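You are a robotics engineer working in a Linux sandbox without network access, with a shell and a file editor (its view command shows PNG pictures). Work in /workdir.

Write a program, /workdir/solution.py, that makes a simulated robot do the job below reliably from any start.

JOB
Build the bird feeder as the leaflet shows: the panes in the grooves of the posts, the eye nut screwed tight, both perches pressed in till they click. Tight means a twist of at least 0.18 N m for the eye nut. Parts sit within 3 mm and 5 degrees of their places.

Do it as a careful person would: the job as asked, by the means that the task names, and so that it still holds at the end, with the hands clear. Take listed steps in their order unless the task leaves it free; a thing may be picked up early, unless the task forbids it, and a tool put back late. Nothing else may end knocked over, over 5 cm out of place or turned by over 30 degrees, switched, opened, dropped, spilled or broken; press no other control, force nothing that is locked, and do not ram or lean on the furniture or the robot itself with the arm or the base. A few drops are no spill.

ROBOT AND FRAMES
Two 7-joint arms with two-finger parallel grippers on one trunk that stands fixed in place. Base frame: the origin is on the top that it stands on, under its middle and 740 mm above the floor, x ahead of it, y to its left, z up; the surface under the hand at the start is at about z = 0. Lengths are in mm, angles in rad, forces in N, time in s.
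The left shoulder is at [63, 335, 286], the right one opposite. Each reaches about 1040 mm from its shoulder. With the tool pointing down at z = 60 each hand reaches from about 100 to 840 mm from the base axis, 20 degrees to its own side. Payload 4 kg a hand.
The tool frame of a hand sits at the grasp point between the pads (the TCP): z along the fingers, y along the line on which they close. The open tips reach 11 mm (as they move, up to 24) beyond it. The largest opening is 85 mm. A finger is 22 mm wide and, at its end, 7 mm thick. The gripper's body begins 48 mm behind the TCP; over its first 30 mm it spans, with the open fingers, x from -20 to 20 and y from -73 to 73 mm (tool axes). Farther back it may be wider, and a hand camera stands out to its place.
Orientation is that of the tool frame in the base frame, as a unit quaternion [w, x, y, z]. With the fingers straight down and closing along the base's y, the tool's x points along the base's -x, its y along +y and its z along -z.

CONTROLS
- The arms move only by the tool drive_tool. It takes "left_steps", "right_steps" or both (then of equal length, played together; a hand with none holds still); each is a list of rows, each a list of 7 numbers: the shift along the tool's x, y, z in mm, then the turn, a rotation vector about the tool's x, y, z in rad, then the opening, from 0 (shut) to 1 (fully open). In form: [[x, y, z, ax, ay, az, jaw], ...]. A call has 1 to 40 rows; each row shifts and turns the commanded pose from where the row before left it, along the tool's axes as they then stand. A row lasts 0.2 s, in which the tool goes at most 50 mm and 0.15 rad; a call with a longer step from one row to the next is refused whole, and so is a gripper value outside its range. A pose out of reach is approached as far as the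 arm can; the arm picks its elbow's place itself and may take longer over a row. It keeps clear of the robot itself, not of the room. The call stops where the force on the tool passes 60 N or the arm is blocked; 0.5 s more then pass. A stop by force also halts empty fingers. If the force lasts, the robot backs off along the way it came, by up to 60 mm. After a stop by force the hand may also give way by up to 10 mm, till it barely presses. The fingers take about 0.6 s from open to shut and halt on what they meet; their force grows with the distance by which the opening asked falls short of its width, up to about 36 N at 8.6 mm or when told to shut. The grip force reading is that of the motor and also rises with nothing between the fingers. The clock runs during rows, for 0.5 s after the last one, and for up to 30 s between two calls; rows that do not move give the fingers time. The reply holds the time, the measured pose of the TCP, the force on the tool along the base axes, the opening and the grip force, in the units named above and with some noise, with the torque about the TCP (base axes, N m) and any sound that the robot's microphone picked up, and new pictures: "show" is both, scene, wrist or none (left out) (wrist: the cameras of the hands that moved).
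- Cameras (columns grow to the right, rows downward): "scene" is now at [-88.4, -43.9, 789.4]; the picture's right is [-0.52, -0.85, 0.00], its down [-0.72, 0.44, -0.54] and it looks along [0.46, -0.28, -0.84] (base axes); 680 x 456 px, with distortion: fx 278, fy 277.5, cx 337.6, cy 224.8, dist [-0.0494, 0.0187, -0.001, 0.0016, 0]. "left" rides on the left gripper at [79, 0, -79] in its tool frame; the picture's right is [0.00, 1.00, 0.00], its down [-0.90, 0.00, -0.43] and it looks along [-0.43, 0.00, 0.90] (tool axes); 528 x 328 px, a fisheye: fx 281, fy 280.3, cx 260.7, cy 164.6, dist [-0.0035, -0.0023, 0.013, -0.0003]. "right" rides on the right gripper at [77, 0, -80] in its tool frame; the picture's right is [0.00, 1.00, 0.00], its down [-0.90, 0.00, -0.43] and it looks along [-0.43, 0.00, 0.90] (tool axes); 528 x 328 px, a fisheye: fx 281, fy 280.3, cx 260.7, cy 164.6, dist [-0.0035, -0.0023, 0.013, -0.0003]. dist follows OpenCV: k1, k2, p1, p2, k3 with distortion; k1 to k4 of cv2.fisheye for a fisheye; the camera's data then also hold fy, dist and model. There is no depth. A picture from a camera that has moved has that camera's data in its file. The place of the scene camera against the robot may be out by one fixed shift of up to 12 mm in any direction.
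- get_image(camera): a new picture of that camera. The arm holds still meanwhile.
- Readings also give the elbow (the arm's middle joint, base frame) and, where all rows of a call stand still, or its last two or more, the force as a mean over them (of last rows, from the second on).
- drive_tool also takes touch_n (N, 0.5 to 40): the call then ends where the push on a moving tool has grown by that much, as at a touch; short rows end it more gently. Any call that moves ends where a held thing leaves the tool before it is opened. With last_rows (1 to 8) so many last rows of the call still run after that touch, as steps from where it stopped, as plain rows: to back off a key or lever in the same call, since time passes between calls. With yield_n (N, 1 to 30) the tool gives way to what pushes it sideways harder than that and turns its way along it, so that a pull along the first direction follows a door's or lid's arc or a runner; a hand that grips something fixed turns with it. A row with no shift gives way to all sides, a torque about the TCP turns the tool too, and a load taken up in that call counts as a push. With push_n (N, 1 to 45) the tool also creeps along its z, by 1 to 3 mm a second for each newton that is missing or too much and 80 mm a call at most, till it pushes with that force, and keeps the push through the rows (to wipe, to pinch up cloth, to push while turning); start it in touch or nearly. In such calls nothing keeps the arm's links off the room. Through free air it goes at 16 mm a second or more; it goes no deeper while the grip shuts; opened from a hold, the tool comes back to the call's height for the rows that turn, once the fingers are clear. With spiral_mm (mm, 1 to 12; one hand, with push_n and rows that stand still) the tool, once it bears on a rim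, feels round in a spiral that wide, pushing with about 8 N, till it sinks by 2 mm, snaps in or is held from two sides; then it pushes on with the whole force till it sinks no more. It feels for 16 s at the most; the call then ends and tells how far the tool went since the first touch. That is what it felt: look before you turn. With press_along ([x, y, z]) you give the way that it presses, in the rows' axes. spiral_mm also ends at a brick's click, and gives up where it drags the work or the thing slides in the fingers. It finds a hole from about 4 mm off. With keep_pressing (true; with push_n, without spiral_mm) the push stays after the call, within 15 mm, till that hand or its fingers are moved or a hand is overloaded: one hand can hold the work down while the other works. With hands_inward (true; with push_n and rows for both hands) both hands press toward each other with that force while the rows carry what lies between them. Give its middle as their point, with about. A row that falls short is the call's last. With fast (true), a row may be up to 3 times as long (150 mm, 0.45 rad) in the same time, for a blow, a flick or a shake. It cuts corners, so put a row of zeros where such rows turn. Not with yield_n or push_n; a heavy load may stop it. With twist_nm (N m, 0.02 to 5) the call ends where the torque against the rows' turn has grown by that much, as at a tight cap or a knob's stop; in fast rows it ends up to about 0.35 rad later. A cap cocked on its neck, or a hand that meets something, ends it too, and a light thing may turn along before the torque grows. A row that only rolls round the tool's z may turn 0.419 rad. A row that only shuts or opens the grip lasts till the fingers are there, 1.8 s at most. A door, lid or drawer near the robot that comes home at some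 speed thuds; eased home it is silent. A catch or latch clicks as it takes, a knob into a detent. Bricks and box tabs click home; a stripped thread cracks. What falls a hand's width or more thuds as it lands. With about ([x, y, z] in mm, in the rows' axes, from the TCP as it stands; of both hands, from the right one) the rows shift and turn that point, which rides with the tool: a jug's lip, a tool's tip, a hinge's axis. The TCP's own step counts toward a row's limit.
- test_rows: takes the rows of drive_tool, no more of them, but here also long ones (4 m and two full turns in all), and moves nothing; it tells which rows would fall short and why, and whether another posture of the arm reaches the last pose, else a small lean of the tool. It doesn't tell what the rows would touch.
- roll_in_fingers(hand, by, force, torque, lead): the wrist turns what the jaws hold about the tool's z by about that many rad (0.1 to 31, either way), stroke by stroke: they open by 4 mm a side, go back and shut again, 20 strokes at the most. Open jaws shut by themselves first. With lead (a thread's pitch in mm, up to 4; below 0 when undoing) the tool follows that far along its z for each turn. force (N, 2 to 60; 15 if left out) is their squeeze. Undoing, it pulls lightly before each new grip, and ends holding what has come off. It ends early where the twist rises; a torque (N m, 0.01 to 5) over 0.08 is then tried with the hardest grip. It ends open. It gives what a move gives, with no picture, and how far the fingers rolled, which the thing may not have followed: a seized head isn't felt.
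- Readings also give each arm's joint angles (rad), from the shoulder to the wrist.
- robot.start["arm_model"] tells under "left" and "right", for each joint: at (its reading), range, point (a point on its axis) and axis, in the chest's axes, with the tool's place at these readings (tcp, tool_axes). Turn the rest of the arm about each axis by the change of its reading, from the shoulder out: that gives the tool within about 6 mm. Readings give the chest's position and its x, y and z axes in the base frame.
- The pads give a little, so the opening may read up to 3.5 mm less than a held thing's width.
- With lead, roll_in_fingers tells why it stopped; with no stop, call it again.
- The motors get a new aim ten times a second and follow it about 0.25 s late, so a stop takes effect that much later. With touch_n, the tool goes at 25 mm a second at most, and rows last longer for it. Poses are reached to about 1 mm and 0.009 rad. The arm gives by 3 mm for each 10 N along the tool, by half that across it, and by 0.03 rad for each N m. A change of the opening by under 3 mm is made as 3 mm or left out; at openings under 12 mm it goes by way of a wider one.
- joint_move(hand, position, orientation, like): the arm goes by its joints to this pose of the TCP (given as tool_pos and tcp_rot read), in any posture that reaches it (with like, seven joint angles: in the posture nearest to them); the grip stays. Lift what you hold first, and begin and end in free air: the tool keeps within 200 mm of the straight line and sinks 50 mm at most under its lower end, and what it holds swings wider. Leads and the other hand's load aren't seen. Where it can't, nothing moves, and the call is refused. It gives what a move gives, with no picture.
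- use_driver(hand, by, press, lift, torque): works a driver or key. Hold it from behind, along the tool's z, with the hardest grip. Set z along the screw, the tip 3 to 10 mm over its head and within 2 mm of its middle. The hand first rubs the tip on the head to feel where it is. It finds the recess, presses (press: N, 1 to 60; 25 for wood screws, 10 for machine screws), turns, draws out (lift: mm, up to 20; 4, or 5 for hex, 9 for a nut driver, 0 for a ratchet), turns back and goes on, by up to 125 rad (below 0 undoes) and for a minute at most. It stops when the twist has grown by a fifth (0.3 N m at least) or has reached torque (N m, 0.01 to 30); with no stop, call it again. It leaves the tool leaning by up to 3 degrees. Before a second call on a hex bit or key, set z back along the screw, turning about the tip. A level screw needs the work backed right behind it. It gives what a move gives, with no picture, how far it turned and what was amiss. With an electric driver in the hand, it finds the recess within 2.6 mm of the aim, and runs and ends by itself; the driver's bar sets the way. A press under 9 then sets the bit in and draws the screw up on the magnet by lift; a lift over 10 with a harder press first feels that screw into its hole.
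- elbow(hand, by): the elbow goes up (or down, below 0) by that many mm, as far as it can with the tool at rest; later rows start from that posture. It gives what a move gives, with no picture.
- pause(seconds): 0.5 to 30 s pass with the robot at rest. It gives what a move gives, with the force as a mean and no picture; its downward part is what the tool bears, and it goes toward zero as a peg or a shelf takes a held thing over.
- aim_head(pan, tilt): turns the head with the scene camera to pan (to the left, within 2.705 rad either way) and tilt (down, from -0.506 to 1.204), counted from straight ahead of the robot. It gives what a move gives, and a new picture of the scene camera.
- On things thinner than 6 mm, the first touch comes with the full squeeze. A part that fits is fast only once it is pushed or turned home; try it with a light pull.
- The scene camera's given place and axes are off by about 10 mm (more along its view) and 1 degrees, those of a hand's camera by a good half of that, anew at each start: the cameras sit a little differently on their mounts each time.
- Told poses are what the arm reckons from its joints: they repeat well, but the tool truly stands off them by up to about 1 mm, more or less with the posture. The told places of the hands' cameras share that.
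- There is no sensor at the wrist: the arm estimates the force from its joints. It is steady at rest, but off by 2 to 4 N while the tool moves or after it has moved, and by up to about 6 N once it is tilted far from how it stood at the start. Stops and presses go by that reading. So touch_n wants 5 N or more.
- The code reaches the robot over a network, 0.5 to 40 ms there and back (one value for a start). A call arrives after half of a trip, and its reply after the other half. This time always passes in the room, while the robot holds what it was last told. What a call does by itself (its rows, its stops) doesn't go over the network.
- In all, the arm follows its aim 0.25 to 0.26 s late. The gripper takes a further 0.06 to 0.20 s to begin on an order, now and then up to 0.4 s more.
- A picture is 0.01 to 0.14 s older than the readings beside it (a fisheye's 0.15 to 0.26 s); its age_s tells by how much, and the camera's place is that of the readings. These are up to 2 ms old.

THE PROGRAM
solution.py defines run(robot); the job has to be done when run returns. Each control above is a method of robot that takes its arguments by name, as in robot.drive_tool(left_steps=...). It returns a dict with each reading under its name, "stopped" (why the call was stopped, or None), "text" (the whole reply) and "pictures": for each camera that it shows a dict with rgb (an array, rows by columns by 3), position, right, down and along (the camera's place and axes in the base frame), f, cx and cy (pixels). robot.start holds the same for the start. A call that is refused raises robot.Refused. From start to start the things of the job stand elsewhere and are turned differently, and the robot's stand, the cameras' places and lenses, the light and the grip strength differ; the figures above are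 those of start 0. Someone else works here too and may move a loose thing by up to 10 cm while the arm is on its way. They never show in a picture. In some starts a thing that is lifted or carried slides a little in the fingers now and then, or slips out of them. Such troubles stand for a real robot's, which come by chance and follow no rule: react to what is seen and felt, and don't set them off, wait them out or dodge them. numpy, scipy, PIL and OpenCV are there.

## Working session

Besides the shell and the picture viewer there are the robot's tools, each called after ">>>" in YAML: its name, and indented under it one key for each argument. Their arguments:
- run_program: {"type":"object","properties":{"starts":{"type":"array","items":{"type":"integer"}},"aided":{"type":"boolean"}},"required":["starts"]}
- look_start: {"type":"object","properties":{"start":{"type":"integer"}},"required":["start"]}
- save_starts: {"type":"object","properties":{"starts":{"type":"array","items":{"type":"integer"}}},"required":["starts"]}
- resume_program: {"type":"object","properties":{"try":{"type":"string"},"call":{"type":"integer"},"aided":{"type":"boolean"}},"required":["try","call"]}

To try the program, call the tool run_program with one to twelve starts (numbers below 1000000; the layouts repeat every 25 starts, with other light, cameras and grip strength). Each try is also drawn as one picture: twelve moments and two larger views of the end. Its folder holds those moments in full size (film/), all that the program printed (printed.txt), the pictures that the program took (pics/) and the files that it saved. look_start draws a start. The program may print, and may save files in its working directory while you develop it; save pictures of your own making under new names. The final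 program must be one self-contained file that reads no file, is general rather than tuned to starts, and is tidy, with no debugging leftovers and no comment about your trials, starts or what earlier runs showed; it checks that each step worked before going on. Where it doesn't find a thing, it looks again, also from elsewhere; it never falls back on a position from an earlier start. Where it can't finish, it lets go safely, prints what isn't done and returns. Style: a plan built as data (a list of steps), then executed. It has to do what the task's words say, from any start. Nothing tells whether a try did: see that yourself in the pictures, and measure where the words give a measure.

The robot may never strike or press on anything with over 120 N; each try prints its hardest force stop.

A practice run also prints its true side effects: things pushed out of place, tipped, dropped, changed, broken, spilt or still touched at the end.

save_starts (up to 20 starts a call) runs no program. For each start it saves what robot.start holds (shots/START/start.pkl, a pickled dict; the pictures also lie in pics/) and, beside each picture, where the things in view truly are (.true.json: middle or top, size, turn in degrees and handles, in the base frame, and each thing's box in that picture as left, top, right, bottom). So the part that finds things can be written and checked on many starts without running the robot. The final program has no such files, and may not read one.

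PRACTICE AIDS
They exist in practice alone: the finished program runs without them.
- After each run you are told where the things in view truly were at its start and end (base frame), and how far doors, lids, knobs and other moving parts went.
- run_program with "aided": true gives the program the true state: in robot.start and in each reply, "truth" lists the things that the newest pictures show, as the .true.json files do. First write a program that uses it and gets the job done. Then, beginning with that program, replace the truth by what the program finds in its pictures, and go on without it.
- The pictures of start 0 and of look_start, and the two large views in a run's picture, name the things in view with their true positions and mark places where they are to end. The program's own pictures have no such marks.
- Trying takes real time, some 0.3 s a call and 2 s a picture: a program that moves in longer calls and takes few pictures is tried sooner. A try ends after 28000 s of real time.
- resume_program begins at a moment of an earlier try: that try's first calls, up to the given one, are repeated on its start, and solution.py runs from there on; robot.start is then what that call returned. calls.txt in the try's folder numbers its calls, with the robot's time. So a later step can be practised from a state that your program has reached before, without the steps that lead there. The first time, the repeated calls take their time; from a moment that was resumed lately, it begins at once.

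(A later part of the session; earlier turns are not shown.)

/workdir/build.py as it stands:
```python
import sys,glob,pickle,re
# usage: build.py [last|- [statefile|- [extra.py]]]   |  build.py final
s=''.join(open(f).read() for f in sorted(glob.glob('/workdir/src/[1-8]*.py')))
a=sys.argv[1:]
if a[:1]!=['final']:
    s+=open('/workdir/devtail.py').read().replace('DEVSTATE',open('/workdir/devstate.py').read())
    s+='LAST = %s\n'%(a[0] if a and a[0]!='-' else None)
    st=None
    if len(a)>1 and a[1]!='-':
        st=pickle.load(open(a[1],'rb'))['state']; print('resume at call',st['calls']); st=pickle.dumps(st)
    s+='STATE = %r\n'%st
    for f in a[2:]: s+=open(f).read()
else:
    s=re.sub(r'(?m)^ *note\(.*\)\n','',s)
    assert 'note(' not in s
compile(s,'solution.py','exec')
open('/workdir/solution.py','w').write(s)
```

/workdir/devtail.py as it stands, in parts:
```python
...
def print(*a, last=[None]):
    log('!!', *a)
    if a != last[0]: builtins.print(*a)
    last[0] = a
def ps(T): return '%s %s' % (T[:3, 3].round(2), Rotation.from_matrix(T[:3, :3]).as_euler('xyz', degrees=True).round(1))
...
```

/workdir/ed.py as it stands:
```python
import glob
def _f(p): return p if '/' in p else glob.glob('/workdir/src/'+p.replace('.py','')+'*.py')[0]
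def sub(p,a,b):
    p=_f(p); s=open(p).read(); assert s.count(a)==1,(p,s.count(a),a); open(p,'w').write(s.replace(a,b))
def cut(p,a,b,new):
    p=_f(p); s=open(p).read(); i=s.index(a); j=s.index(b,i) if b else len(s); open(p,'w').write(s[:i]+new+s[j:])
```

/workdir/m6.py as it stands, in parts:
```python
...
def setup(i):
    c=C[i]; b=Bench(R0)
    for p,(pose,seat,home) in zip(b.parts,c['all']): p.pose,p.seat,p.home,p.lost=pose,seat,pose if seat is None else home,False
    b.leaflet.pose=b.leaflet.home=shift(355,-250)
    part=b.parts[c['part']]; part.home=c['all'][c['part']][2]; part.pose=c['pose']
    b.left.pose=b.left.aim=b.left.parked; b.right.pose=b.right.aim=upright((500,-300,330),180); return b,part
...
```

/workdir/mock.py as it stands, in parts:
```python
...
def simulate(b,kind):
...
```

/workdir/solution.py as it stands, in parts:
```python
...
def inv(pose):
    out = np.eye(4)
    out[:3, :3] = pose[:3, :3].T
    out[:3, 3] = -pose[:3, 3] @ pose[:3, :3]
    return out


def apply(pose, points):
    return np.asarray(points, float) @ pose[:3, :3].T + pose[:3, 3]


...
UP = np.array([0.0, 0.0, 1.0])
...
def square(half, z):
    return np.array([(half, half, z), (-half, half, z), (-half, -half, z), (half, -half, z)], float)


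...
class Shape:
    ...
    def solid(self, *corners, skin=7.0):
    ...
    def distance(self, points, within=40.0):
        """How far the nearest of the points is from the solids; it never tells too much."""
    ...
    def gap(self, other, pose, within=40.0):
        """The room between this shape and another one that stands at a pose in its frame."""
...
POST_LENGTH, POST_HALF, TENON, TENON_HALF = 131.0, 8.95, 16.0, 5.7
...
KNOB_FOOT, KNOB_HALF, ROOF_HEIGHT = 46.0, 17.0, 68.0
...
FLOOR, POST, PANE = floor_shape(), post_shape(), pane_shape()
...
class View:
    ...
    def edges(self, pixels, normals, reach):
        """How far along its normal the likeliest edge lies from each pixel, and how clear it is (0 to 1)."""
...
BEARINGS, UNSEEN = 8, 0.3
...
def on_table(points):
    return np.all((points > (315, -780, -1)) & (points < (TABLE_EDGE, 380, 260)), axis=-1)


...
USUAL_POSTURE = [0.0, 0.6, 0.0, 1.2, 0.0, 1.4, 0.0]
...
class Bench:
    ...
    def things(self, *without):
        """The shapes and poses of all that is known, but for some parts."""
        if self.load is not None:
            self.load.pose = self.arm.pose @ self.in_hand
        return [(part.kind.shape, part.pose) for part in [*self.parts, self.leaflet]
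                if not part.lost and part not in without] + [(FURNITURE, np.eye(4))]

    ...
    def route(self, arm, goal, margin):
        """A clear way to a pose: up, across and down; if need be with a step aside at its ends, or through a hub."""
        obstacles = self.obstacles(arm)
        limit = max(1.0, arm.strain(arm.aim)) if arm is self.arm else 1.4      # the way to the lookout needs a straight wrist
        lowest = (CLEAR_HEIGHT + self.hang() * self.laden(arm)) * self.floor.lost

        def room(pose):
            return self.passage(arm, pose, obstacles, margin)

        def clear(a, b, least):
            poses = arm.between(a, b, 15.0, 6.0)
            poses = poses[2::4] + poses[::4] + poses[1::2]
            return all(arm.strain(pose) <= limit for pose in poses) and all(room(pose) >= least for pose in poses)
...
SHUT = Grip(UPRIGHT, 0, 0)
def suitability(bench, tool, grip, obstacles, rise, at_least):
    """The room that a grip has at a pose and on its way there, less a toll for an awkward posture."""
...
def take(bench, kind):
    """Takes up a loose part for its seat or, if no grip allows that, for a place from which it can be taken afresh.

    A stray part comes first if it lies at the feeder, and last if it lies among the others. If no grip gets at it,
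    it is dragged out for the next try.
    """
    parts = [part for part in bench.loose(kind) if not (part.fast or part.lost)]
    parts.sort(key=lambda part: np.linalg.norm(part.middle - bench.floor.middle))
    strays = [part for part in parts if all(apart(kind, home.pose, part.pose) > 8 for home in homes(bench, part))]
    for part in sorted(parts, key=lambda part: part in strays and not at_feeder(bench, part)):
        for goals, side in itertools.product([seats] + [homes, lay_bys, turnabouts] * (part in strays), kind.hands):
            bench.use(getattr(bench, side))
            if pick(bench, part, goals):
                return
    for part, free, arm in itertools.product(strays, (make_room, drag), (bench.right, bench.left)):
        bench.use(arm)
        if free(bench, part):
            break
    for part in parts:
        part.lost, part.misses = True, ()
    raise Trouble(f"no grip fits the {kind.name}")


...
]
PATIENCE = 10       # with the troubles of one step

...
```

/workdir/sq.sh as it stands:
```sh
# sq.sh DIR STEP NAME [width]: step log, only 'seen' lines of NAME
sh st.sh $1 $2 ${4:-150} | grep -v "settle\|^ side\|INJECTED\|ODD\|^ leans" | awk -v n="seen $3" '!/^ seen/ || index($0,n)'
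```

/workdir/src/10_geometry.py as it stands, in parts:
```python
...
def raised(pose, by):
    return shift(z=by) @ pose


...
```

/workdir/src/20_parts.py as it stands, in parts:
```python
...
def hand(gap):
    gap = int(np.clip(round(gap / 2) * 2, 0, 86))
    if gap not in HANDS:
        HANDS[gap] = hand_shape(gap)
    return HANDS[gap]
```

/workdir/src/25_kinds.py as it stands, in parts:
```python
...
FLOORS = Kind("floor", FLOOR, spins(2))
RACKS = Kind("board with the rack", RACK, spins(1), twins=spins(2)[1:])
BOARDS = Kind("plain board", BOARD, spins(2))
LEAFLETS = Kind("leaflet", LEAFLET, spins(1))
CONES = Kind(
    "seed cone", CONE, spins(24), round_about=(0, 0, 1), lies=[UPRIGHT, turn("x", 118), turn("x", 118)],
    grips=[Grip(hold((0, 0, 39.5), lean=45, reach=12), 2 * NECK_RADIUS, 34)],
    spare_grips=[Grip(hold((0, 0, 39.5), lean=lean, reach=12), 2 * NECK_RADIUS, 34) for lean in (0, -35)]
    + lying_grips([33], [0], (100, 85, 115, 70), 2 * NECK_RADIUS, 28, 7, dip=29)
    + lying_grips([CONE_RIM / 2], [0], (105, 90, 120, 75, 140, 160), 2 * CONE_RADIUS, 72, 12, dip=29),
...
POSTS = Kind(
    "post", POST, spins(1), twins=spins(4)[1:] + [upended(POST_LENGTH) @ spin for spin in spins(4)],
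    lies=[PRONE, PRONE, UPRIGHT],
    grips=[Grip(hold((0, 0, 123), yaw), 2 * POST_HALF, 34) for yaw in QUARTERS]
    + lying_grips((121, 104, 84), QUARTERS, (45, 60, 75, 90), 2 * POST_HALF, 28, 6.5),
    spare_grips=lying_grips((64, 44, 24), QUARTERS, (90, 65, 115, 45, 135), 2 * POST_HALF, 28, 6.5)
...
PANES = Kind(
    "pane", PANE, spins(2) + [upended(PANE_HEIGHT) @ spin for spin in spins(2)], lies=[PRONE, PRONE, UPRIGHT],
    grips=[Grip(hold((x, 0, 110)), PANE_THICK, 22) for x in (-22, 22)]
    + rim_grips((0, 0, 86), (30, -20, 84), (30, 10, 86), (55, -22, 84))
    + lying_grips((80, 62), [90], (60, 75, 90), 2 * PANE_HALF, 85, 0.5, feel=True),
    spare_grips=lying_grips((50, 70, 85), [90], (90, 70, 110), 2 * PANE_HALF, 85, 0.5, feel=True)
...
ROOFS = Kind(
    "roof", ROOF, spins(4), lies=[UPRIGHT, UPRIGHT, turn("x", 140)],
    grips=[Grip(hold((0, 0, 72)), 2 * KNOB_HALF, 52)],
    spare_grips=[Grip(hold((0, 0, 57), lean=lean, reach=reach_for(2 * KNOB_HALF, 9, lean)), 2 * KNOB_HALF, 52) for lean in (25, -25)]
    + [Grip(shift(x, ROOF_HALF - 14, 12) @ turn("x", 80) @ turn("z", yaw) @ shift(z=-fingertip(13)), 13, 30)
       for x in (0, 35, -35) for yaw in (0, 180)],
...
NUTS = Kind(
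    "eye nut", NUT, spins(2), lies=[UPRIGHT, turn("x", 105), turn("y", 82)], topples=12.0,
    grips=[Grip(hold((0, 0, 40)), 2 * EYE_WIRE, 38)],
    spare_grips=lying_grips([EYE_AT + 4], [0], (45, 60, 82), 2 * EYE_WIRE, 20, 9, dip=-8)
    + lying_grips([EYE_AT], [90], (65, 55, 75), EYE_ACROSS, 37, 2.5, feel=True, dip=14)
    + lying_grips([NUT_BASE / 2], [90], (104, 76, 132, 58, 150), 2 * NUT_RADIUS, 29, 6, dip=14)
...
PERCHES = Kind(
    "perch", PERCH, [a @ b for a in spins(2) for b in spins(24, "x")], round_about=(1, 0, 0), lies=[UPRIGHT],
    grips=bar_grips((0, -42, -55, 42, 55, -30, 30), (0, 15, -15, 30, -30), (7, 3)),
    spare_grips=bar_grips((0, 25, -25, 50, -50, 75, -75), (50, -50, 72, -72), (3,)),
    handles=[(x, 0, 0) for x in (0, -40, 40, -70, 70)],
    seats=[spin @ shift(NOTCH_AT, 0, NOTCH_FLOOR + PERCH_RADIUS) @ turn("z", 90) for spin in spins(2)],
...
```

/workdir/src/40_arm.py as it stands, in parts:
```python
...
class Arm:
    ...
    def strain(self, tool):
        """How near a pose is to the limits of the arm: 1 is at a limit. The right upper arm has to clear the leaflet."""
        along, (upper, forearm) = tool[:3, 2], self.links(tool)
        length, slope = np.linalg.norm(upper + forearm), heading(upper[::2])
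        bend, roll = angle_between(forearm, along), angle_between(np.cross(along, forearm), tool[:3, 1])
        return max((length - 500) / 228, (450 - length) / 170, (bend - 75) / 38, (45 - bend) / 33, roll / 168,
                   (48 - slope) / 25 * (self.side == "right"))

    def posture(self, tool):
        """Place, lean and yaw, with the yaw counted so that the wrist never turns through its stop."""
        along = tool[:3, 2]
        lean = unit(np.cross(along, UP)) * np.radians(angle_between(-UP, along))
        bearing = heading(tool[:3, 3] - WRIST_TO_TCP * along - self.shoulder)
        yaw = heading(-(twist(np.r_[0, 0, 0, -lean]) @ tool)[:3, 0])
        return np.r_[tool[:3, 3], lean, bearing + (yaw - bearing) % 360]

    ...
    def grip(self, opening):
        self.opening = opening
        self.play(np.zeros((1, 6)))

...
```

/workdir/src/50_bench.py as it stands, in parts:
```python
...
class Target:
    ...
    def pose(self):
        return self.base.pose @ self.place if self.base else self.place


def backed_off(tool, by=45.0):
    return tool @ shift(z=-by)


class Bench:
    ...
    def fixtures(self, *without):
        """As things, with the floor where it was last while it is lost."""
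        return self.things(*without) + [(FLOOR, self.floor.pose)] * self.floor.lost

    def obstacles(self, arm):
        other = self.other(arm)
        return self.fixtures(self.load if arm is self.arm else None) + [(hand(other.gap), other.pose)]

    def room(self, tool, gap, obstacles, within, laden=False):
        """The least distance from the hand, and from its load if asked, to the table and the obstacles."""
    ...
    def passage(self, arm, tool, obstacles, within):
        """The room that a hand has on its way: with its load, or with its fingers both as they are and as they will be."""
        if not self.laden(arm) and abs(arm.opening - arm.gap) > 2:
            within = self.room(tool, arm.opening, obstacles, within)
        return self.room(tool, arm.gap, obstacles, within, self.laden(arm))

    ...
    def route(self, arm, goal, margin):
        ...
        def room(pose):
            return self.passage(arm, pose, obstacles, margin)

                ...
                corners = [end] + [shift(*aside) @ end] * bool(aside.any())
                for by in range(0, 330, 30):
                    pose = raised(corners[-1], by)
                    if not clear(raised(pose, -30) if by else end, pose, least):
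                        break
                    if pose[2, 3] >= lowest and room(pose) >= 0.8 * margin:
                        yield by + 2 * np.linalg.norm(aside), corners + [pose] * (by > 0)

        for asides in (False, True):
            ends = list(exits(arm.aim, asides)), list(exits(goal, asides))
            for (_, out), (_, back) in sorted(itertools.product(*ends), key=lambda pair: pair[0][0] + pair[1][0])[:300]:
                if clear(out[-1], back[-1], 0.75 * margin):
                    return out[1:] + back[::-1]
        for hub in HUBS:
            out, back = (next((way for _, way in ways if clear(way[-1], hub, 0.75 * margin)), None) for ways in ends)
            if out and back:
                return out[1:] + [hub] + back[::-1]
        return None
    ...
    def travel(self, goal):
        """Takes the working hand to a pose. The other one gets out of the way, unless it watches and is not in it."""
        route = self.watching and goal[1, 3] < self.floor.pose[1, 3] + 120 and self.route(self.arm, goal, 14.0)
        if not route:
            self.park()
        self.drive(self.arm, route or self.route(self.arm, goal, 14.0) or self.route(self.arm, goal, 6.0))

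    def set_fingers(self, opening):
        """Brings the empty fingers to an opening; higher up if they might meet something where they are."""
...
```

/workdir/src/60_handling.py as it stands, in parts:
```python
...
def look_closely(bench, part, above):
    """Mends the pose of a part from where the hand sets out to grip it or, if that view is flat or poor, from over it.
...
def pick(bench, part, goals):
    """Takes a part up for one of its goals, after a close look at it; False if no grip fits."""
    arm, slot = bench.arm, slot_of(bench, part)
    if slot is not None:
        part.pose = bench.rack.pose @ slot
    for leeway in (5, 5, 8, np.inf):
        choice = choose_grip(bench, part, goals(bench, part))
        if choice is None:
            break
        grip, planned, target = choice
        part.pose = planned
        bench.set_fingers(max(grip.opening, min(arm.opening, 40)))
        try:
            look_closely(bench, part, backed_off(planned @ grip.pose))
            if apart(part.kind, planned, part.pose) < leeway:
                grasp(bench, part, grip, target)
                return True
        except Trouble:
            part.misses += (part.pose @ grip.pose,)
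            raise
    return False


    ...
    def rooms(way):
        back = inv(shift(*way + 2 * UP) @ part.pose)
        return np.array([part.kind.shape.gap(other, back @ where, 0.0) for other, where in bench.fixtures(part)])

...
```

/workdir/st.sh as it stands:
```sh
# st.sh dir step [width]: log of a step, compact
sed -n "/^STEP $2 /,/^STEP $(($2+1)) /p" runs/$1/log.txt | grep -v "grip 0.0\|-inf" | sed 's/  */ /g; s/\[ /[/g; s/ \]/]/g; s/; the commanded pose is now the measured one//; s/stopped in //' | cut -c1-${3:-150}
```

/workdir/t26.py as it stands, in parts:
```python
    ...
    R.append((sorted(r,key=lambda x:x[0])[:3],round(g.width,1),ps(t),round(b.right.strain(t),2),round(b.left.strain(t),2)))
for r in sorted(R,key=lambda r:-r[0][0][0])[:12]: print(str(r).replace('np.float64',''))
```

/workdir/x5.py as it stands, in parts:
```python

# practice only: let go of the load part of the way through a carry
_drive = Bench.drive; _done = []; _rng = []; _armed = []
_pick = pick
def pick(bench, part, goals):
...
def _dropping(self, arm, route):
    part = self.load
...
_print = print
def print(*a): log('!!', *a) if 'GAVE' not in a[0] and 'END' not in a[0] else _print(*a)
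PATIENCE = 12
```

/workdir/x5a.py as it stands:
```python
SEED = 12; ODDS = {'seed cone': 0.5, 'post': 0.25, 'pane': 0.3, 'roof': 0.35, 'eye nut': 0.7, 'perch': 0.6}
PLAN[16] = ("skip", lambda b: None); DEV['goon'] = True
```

```bash
cd /workdir; sh sq.sh 055_start180 9 post 190 | head -40; echo; sh sq.sh 055_start188 19 perch 150 | grep -v leaflet | head -50
```

```text
STEP 9 set post 4 in its socket after call 230 t 523.2 cpu 77
 grip 3.0 right 1.02 91 [358.37 -88.11 27.18] [-178.3 -0.8 -9.7] [526.54 -702.94 27.11] [180. 0. -38.7] 0.0
 [231 t530] row 22 (left hand): the arm was blocked
!! set post 4 in its socket: the right hand met something on its way
 [232 t532] row 6 (right hand): the arm was blocked (hand on the other arm)
 unwound [427. 493. 368.2] [-175.6 0.6 1.4] [-0.3, 0.2, 0.1, 1.4, 0.1, 1.5, 0.3]
!! set post 4 in its socket: the left hand did not get where it was sent
 leaflet [341.57 -259.99 0.] [0. -0. 0.5] 1.0
 grip 3.0 right 0.17 615 [363. -80.43 32.67] [159.2 27.6 -19.9] [525.03 -766.84 32.97] [159.2 27.6 31.1] 0.0
 seen post v[76] 0.82 moved [0.68 0.22 2.43] [0.4 -0.3 90.9] -> [475.68 -106.95 10.42] [-115.5 89.2 54.7]
 seen post v[76, 77, 78, 79] 0.74 moved [0.45 0.31 -2.68] [-0. 0.1 0.3] -> [478.27 -107.71 9.99] [-139.1 89.4 31.1]
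 grip 3.0 right -0.15 90 [358.86 -87.29 27.11] [-179.6 -0.5 -9.8] [526.37 -703.15 27.11] [180. 0. -38.7] 0.0
 seen post v[80] 1.00 moved [-0.19 0.22 -0.59] [0.3 -0.2 -90.2] -> [478.81 -108.02 10.18] [-90.1 -0.6 80.2]
 seen post v[80, 81, 82, 83] 0.82 moved [0.22 0.42 0.52] [-0.1 -0.1 -0.9] -> [478.33 -107.71 9.76] [-90.2 -1.5 80.2]
 grip 3.0 right 1.3 321 [359.98 -81.57 31.27] [-165.5 0.2 170.2] [524.11 -770.49 31.14] [-165.5 0.2 -138.7] 0.0
 seen post v[84] 0.84 moved [0.49 -0.5 0.06] [-0.3 0.3 90.8] -> [478.36 -107.24 10.27] [-129.2 89.1 41.]
 seen post v[84, 85, 86, 87] 0.79 moved [0.66 0.54 0.03] [0.1 -0.3 -0.5] -> [478.25 -107.76 9.61] [-101.4 88.8 68.7]
 grip 3.0 right 0.36 318 [360.1 -80.45 30.79] [-163.2 0.2 170.1] [523.71 -770.05 30.86] [-163.2 0.2 -138.7] 0.0
 seen post v[88] 0.85 moved [-0.55 -0.53 0.13] [-0.1 0.2 1.1] -> [478.2 -107.23 10.17] [-164.2 89.5 6.]
 gripped 18.0 [-0.61 0.14 -1.52]
 held post v[89] 0.97 moved [6.92 -0.72 0.66] [-0.3 -5. 0.1] -> [617.52 -695.67 29.05] [-8.2 85.3 -146.7] 2.5 7.4 6.0
 held post v[90] 0.98 moved [-0.09 0.28 0.25] [-0. -0. 0.2] -> [619.64 -696.51 35.94] [-108.6 89.1 112.5] 10.4 9.4 0.0
 [279 t657] touch [527.3, -776.1, 30.9] f [-0.7, 0.4, 1.5] m [-0.06, -0.11, 0.07] row 6 (right hand)
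 entered True 1.28 [-0.7 0.4 1.5] [0 0] [-1.22 0.29 0.57]
 seen post v[91, 92, 93] 0.71 moved [-0.11 1.78 -0.43] [1.2 -0.3 -89.1] -> [620.45 -696.04 9.76] [-89.3 -0.3 130.7]
 grip 3.0 right 3.07 43 [525.61 -777.89 31.7] [-179.6 -29.3 40.5] [489.04 -273.03 127.56] [179.9 60. -87.9] 0.0
 seen post v[94] 0.91 moved [0.06 -0.66 0.74] [-0.4 0. 0.8] -> [619.86 -696.47 10.43] [-89.7 0.5 130.7]
 gripped 18.0 [0.46 -0.46 0.27]
 [295 t687] row 5 (right hand): the held thing left the tool
!! set post 4 in its socket: the part slipped out of the fingers
 seen post v[95, 96, 97] 0.01 moved [70.73 92.92 -55.05] [41.6 100.3 -99.2] -> [616.25 -601.19 8.96] [-0.3 0.2 -4.1]
 seen post v[95, 96, 97] 0.85 moved [-11.63 91.16 6.2] [5.3 4.5 93.4] -> [621.71 -703.69 9.55] [76.5 87.4 -70.]
 seen post v[98, 99, 100] 0.87 moved [-0.39 -0.4 0.19] [-0.1 0.8 -2.8] -> [621.33 -703.45 9.93] [-121.9 89.6 91.8]
 grip 3.0 right 2.05 50 [547.6 -752.61 29.98] [-179.6 -30.2 33.4] [619.02 -579.84 98.57] [180. 60. 88.7] 0.0
 seen post v[101] 0.97 moved [-2.48 0.59 0.78] [-1.2 1.7 -89.5] -> [621. -704.38 12.4] [-92.1 0.2 123.3]
 seen post v[101, 102, 103, 104] 0.88 moved [0.54 2.03 -0.8] [1.2 -1.7 89.6] -> [621.44 -703.46 10.4] [-133.9 89.7 79.7]
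 gripped 18.0 [0.42 0.51 0.36]
 elbow 17.63 5.53 [591.5 -647.3 127.4] [159. 23.8 63.] [591.27 -647.17 126.88] [158.9 23.8 62.8]
 held post v[105] 0.84 moved [1.07 0.2 0.46] [0. -0.2 0.] -> [618.86 -600.99 51.83] [0.3 -0.1 -91.3] 4.6 2.3 0.0
 entered False 8.18 [-0.6 -1.2 2.] [0 0] [-0.7 0.05 -7.83]

STEP 19 lay perch 2 in its notches after call 742 t 1625.0 cpu 232
 shove [-6.96 -25.05 -0.03] [0. 0. 0.] [554.54 -122.55 40.15] [180. -29.9 -105.5]
 elbow 14.84 3.32 [515.6 -117.3 183.8] [168.8 -18.4 -72.7] [516.04 -117.78 183.92] [168.8 -18.1 -72.8]
 shoved [-6.74 -23.65 1.75] [0.1 2.2 1.1]
!! lay perch 2 in its notches: no grip fits the perch
 seen perch v[215, 216, 217] 0.94 moved [-0.01 0.45 -0.16] [-0. 0.3 0.] -> [487.17 -86.51 5.41] [-27.5 0.1 1.5]
 drag [-14.19 -14.1 -0.03] [487.54 -86.3 37.25] [180. 25. 30.]
 bears 10.4 [0.66 -0. -2.25] [-1.8 -2.2 10.1]
 dragged [-10.74 -15.4 -4.45] [2.8 -4.6 8.3]
!! lay perch 2 in its notches: no grip fits the perch
 seen perch v[218, 219, 220] 0.58 moved [-1.26 3.05 3.32] [0. 0.1 -0.1] -> [485.81 -82.3 6.95] [-27.5 0.1 1.3]
 seen perch v[221, 222, 223] 0.89 moved [-0.42 -7.99 -5.75] [0. -0.1 -0.1] -> [485.62 -92.05 5.53] [6.2 -0.1 1.3]
 drag [-19.33 -5.12 -0.02] [485.98 -91.84 37.36] [180. 25. 30.]
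 elbow 22.46 5.69 [486.4 -83.5 98.7] [180. -3.4 120.2] [486.61 -83.8 98.46] [180. -3.5 120.2]
 bears 10.6 [0.12 0.34 -2.26] [-2. -2. 10.7]
 dragged [-15.28 -4.26 -2.06] [2.7 -2. 9.7]
!! lay perch 2 in its notches: no grip fits the perch
 seen perch v[224, 225, 226] 0.92 moved [0.3 -2.14 -0.78] [0. 0.3 0.1] -> [485.97 -94.3 5.83] [-27.5 0.3 1.3]
 shove [-6.81 -25.09 -0.04] [0. 0. 0.] [548.92 -143.7 40.07] [-180. -29.9 -105.2]
 elbow 11.25 6.7 [485. -154.3 248.6] [-179.8 -3.4 -90.7] [484.75 -153.99 249.06] [-180. -3.5 -90.8]
 shoved [-6.52 -24.5 1.13] [-0.4 2.9 -0.2]
!! lay perch 2 in its notches: no grip fits the perch
 seen perch v[230, 231, 232] 0.91 moved [-0.27 0.19 -0.32] [-0. 0.1 0.1] -> [485.7 -94.29 5.45] [-27.5 0.4 1.4]
 drag [-19.34 -5.08 -0.03] [486.12 -94.29 37.29] [180. 25. 0.]
 elbow 11.5 4.77 [485.6 -156.3 249.3] [179.9 -3.5 -91.] [484.96 -156.22 249.22] [180. -3.5 -91.1]
 bears 10.2 [0.38 -0.31 -2.29] [-1.2 -2.9 12.1]
 dragged [-14.02 -5.01 -1.99] [6.8 -0.6 8.8]
!! lay perch 2 in its notches: no grip fits the perch
 seen perch v[233, 234, 235] 0.87 moved [-0.22 -1.44 -0.81] [-0. -0.2 -0.1] -> [485.52 -95.94 5.4] [-27.5 0.1 1.4]
 grip 3.0 left 1.89 70 [435.6 -98.1 27.27] [-177.5 0.1 1.4] [651.23 157.66 41.51] [-179.8 -0.3 -88.6] 0.0
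 seen perch v[236] 1.00 moved [-0.56 -0.22 -0.11] [-0. 0.2 -0.1] -> [486.08 -95.71 5.3] [-2.5 0.1 -178.7]
 gripped 9.7 [0.41 0.03 -0.18]
 held perch v[237] 0.97 moved [-0.23 -0.07 -0.44] [-0. -0. 0.] -> [653. 107.25 34.64] [-0.3 0.4 91.6] 7.2 6.1 0.0
 [846 t1970] touch [651.8, 157.1, 44.7] f [-0.5, -2.1, 0.0] m [0.38, 0.13, -0.04] row 5 (left hand)
 entered True 2.92 [-0.5 -2.1 0.] [0 0] [-0.41 -1.13 2.99]
 grip 3.0 left -1.37 26 [650.82 150.36 35.64] [-179.6 -55.3 -89.1] [628.09 -248.08 43.09] [-155. -52.2 -125.6] 6.0
 elbow 17.22 6.29 [651.2 157.3 79.9] [-179.7 -0.5 -88.9] [651.35 157.3 79.65] [-179.7 -0.5 -88.9]
 seen perch v[238] 0.93 moved [0.26 -0.41 0.07] [0. -0.1 -0.2] -> [652.26 107.78 19.72] [-0.2 0.2 91.1]
 gripped 9.9 [0.04 -0.25 0.22]
 elbow 12.6 3.46 [644.3 -96.9 69.3] [-160.7 -53.8 -116.8] [644.11 -96.92 68.4] [-160.7 -53.6 -116.9]
 held perch v[239] 0.95 moved [-0.06 -0.1 0.43] [-0. 0.3 0.1] -> [620.93 -289.91 52.45] [-15.1 -0.1 74.6] 8.0 6.8 0.0
 entered False 5.94 [-1.9 0. -1.4] [0 0] [-0.16 1.54 -4.85]
 lowered 5.94 [-1.9 0. -1.4]
 seen perch v[240] 0.88 moved [-0.56 0.56 -1.31] [-0. 0. -0.2] -> [620.71 -290.9 26.15] [-15.1 -0.2 74.4]
 inspected 0.88 [-0.56 0.56 -1.31 -0. 0.04 -0.16]
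STEP 20 press perch 2 in after call 869 t 2011.3 cpu 368
```

```bash
cd /workdir; export OMP_NUM_THREADS=1; cat > e5.py <<'E'
from ed import *
sub('50','''        for asides in (False, True):
            ends =''','''        if room(goal) < -0.5:
            return None
        for asides in (False, True):
            ends =''')
sub('50','''        route = self.watching and goal[1, 3] < self.floor.pose[1, 3] + 120 and self.route(self.arm, goal, 14.0)
''','''        apart_from_it = self.watching and hand(self.arm.gap).gap(hand(self.left.gap), inv(goal) @ self.left.pose) > 14
        route = apart_from_it and goal[1, 3] < self.floor.pose[1, 3] + 120 and self.route(self.arm, goal, 14.0)
''')
sub('60','''        part.pose = planned
        bench.set_fingers(max(grip.opening, min(arm.opening, 40)))
        try:
            look_closely(bench, part, backed_off(planned @ grip.pose))
''','''        part.pose, above, wide = planned, backed_off(planned @ grip.pose), max(grip.opening, min(arm.opening, 40))
        bench.set_fingers(wide if bench.room(above, wide, bench.fixtures(), 10.0) == 10 else grip.opening)
        try:
            look_closely(bench, part, above)
''')
E
python e5.py; python lint.py; sleep 400; cat m6_all.txt
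```

```text
unused: []
long: [(281, 131), (541, 133), (872, 131), (975, 136), (1166, 141), (1746, 131), (2009, 135), (2013, 132), (2034, 132)] lines 2448
post 32 {'lay_r homer seatr': 12, 'homer seatr': 9, 'seatr': 5, 'shover lay_r homer seatr': 2, 'lay_r seatr': 4} tmax 35
perch 24 {'seatl': 18, 'homel seatl': 5, 'seatlNOCARRY': 1} tmax 32
   seat:l23NOCARRY 228 m[424, -94, 11] f[-130, 91] tilt 86 hd 47 ny 41
cone 18 {'lay_r seatr': 4, 'turnr lay_r seatr': 2, 'seatr': 10, 'OFF': 1, 'dragr20 homel seatr': 1} tmax 26
   dragr20 home:l9 seat:r0 290 m[560, -239, 36] f[40, -46] tilt 120 hd -144 ny 55
```

```bash
cd /workdir; export OMP_NUM_THREADS=1; cat > t46.py <<'E'
import sys; A=sys.argv[:]; sys.argv=A[:3]
from m6 import *
import mock
names={id(k.shape):k.name for k in (FLOORS,RACKS,BOARDS,LEAFLETS,CONES,POSTS,PANES,ROOFS,NUTS,PERCHES)}
_go=mock.go
def go(b,T):
    for lab,t in (('from',b.arm.aim),('to',T)):
        print(lab,ps(t),'strain',[round(b.arm.strain(raised(t,z)),2) for z in (0,60,120,200)],[(names.get(id(o),'x'),round(g,1)) for o,w in b.obstacles(b.arm) if (g:=b.passage(b.arm,t,[(o,w)],14))<14], round(b.arm.posture(t)[6]))
    r=_go(b,T); print(r); return r
mock.go=go
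b,p=setup(int(A[3])); print(simulate(b,kind))
E
python t46.py drops2.pkl perch 228 | sed 's/np.float64//g'
```

```text
from [440. 480. 330.] rpy [180.   0.  -0.] strain [(0.18), (0.41), (0.71), (1.17)] [] 180
to [476.72 -58.62  59.43] rpy [ 151.38  -46.69 -109.33] strain [(0.75), (0.75), (0.77), (0.91)] [] 58

from [446.87 -78.61  62.33] rpy [ 151.38  -46.69 -109.33] strain [(0.67), (0.67), (0.69), (0.79)] [('floor', (10.3))] 58
to [ 415.23 -156.84   67.31] rpy [-119.84  -35.4  -150.28] strain [(0.78), (0.81), (0.86), (0.95)] [('roof', (13.8))] 51
NOROUTE
(False, 'seat:l23NOCARRY')
```

```bash
cd /workdir; export OMP_NUM_THREADS=1; sed -i 's/^    r=_go(b,T); print(r); return r/    for t in (b.arm.aim,T): print([(z,[(names.get(id(o),"x"),round(g,1)) for o,w in b.obstacles(b.arm) if (g:=b.passage(b.arm,raised(t,z),[(o,w)],14))<14]) for z in range(0,240,30)])\n    print([(round(b.arm.strain(q),2),round(b.passage(b.arm,q,b.obstacles(b.arm),14),1)) for q in b.arm.between(b.arm.aim,T,15,6)][:30])\n&/' t46.py; python t46.py drops2.pkl perch 228 | sed 's/np.float64//g' | tail -7
```

```text
from [446.87 -78.61  62.33] rpy [ 151.38  -46.69 -109.33] strain [(0.67), (0.67), (0.69), (0.79)] [('floor', (10.3))] 58
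to [ 415.23 -156.84   67.31] rpy [-119.84  -35.4  -150.28] strain [(0.78), (0.81), (0.86), (0.95)] [('roof', (13.8))] 51
[(0, [('floor', (10.3))]), (30, []), (60, [('roof', (12.6))]), (90, []), (120, []), (150, []), (180, []), (210, [])]
[(0, [('roof', (13.8))]), (30, [('roof', (11.1))]), (60, []), (90, []), (120, []), (150, []), (180, []), (210, [])]
[((0.7), (5.9)), ((0.73), (4.1)), ((0.77), (2.4)), ((0.81), (2.7)), ((0.85), (4.3)), ((0.91), (5.3)), ((0.97), (7.0)), ((1.04), (3.6)), ((1.03), (-0.3)), ((0.95), (3.4)), ((0.88), (6.6)), ((0.83), (10.6)), ((0.78), (13.8))]
NOROUTE
(False, 'seat:l23NOCARRY')
```

```bash
cd /workdir; export OMP_NUM_THREADS=1; cat > e6.py <<'E'
from ed import *
sub('50','''        limit = max(1.0, arm.strain(arm.aim)) if arm is self.arm else 1.4      # the way to the lookout needs a straight wrist
''','''        limit = max(1.0 if margin > 10 else 1.08, arm.strain(arm.aim))
        limit = limit if arm is self.arm else 1.4       # the way to the lookout needs a straight wrist
''')
E
python e6.py; python t46.py drops2.pkl perch 228 | tail -1; python build.py final; awk 'length>130{print FILENAME": "FNR": "$0}' solution.py
```

```text
(False, 'seat:l23m6')
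solution.py: 281:     shape.solid(square(h, TENON), square(h, POST_LENGTH)).solid(square(4, 0), square(TENON_HALF, 3), square(TENON_HALF, TENON + 1))
solution.py: 541:     spare_grips=[Grip(hold((0, 0, 57), lean=lean, reach=reach_for(2 * KNOB_HALF, 9, lean)), 2 * KNOB_HALF, 52) for lean in (25, -25)]
solution.py: 872:         self.edges = {width: np.array([np.maximum(cv2.GaussianBlur(cv2.dilate(edge, np.ones((width, width))), (0, 0), 0.4 * width),
solution.py: 975:     return any(other.distance(apply(inv(where) @ pose, shape.core), 0.0) < (-0.1 if other is PANE and abs(where[2, 2]) > 0.99 else -2.5)
solution.py: 1166:                 self.read(self.robot.joint_move(hand=self.side, position=goal[:3, 3].tolist(), orientation=[w, x, y, z], like=USUAL_POSTURE))
solution.py: 1747:     strain = max(*(bench.arm.strain(raised(tool, by)) for by in (0, rise, rise + 100)), bench.arm.strain(backed_off(tool)) - 0.045)
solution.py: 2010:         if any(thing.kind.shape.gap(shape, inv(away @ thing.pose) @ pose, 0.0) < 0 for shape, pose in others if pose is not part.pose):
solution.py: 2014:             if all(suitability(bench, *each, 0.0, 0.0) > 0 for each in ((tool, SHUT, bench.things()), (away @ tool, SHUT, others))):
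solution.py: 2035:         ways = [way for way in ways if all(rooms(length * way) > least) and on_table(part.middle + (length + 60) * way * (1, 1, 0))]
```

```bash
cd /workdir; export OMP_NUM_THREADS=1; cat > e7.py <<'E'
from ed import *
sub('20','''square(h, POST_LENGTH)).solid(square(4, 0)''','''square(h, POST_LENGTH))
    shape.solid(square(4, 0)''')
sub('25',''', 2 * KNOB_HALF, 52) for lean in (25, -25)]''',''', 2 * KNOB_HALF, 52)
                 for lean in (25, -25)]''')
sub('35','''        self.edges = {width: np.array([np.maximum(cv2.GaussianBlur(cv2.dilate(edge, np.ones((width, width))), (0, 0), 0.4 * width),
                                                  UNSEEN * known) for edge in edges]) for width in (5, 3, 1)}
''','''        self.edges = {}
        for width in (5, 3, 1):
            widened = [cv2.GaussianBlur(cv2.dilate(edge, np.ones((width, width))), (0, 0), 0.4 * width) for edge in edges]
            self.edges[width] = np.maximum(widened, UNSEEN * known)
''')
sub('35','''    return any(other.distance(apply(inv(where) @ pose, shape.core), 0.0) < (-0.1 if other is PANE and abs(where[2, 2]) > 0.99 else -2.5)
               for other, where in others)
''','''    return any(-other.distance(apply(inv(where) @ pose, shape.core), 0.0)
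               > (0.1 if other is PANE and abs(where[2, 2]) > 0.99 else 2.5) for other, where in others)
''')
sub('40','''position=goal[:3, 3].tolist(), orientation=[w, x, y, z], like=USUAL_POSTURE))''','''position=goal[:3, 3].tolist(),
                                                orientation=[w, x, y, z], like=USUAL_POSTURE))''')
sub('60','''    strain = max(*(bench.arm.strain(raised(tool, by)) for by in (0, rise, rise + 100)), bench.arm.strain(backed_off(tool)) - 0.045)
''','''    strain = max(bench.arm.strain(raised(tool, by)) for by in (0, rise, rise + 100))
    strain = max(strain, bench.arm.strain(backed_off(tool)) - 0.045)
''')
sub('60','''        if any(thing.kind.shape.gap(shape, inv(away @ thing.pose) @ pose, 0.0) < 0 for shape, pose in others if pose is not part.pose):
''','''        back = inv(away @ thing.pose)
        if any(thing.kind.shape.gap(shape, back @ pose, 0.0) < 0 for shape, pose in others if pose is not part.pose):
''')
sub('60','''            if all(suitability(bench, *each, 0.0, 0.0) > 0 for each in ((tool, SHUT, bench.things()), (away @ tool, SHUT, others))):
''','''            ends = (tool, bench.things()), (away @ tool, others)
            if all(suitability(bench, end, SHUT, obstacles, 0.0, 0.0) > 0 for end, obstacles in ends):
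''')
sub('60','''        ways = [way for way in ways if all(rooms(length * way) > least) and on_table(part.middle + (length + 60) * way * (1, 1, 0))]
''','''        ways = [way for way in ways if all(rooms(length * way) > least) and on_table(part.middle + (length + 60) * way + UP)]
''')
sub('60','''If no grip gets at it,
    it is dragged out for the next try.''','''If no grip gets at it,
    room is made beside it, or it is dragged out, for the next try.''')
sub('80','PATIENCE = 10 ','PATIENCE = 14 ')
E
python e7.py; sed -i 's/^PATIENCE = 12/PATIENCE = 14/' x5.py; sed -i 's/SEED = 12/SEED = 13/' x5a.py; python lint.py; python build.py - - x5.py x5a.py; python mock.py 3 4; python -c "
import solution"
```

```text
unused: []
long: [] lines 2457
3 r0 r1 r1 r0 r0 r0 r0 r0 r0 r0 r0 l27 l49 26s
4 r0 r0 r1 r0 r0 r0 r0 r0 r0 r0 r0 l17 l9 22s
```

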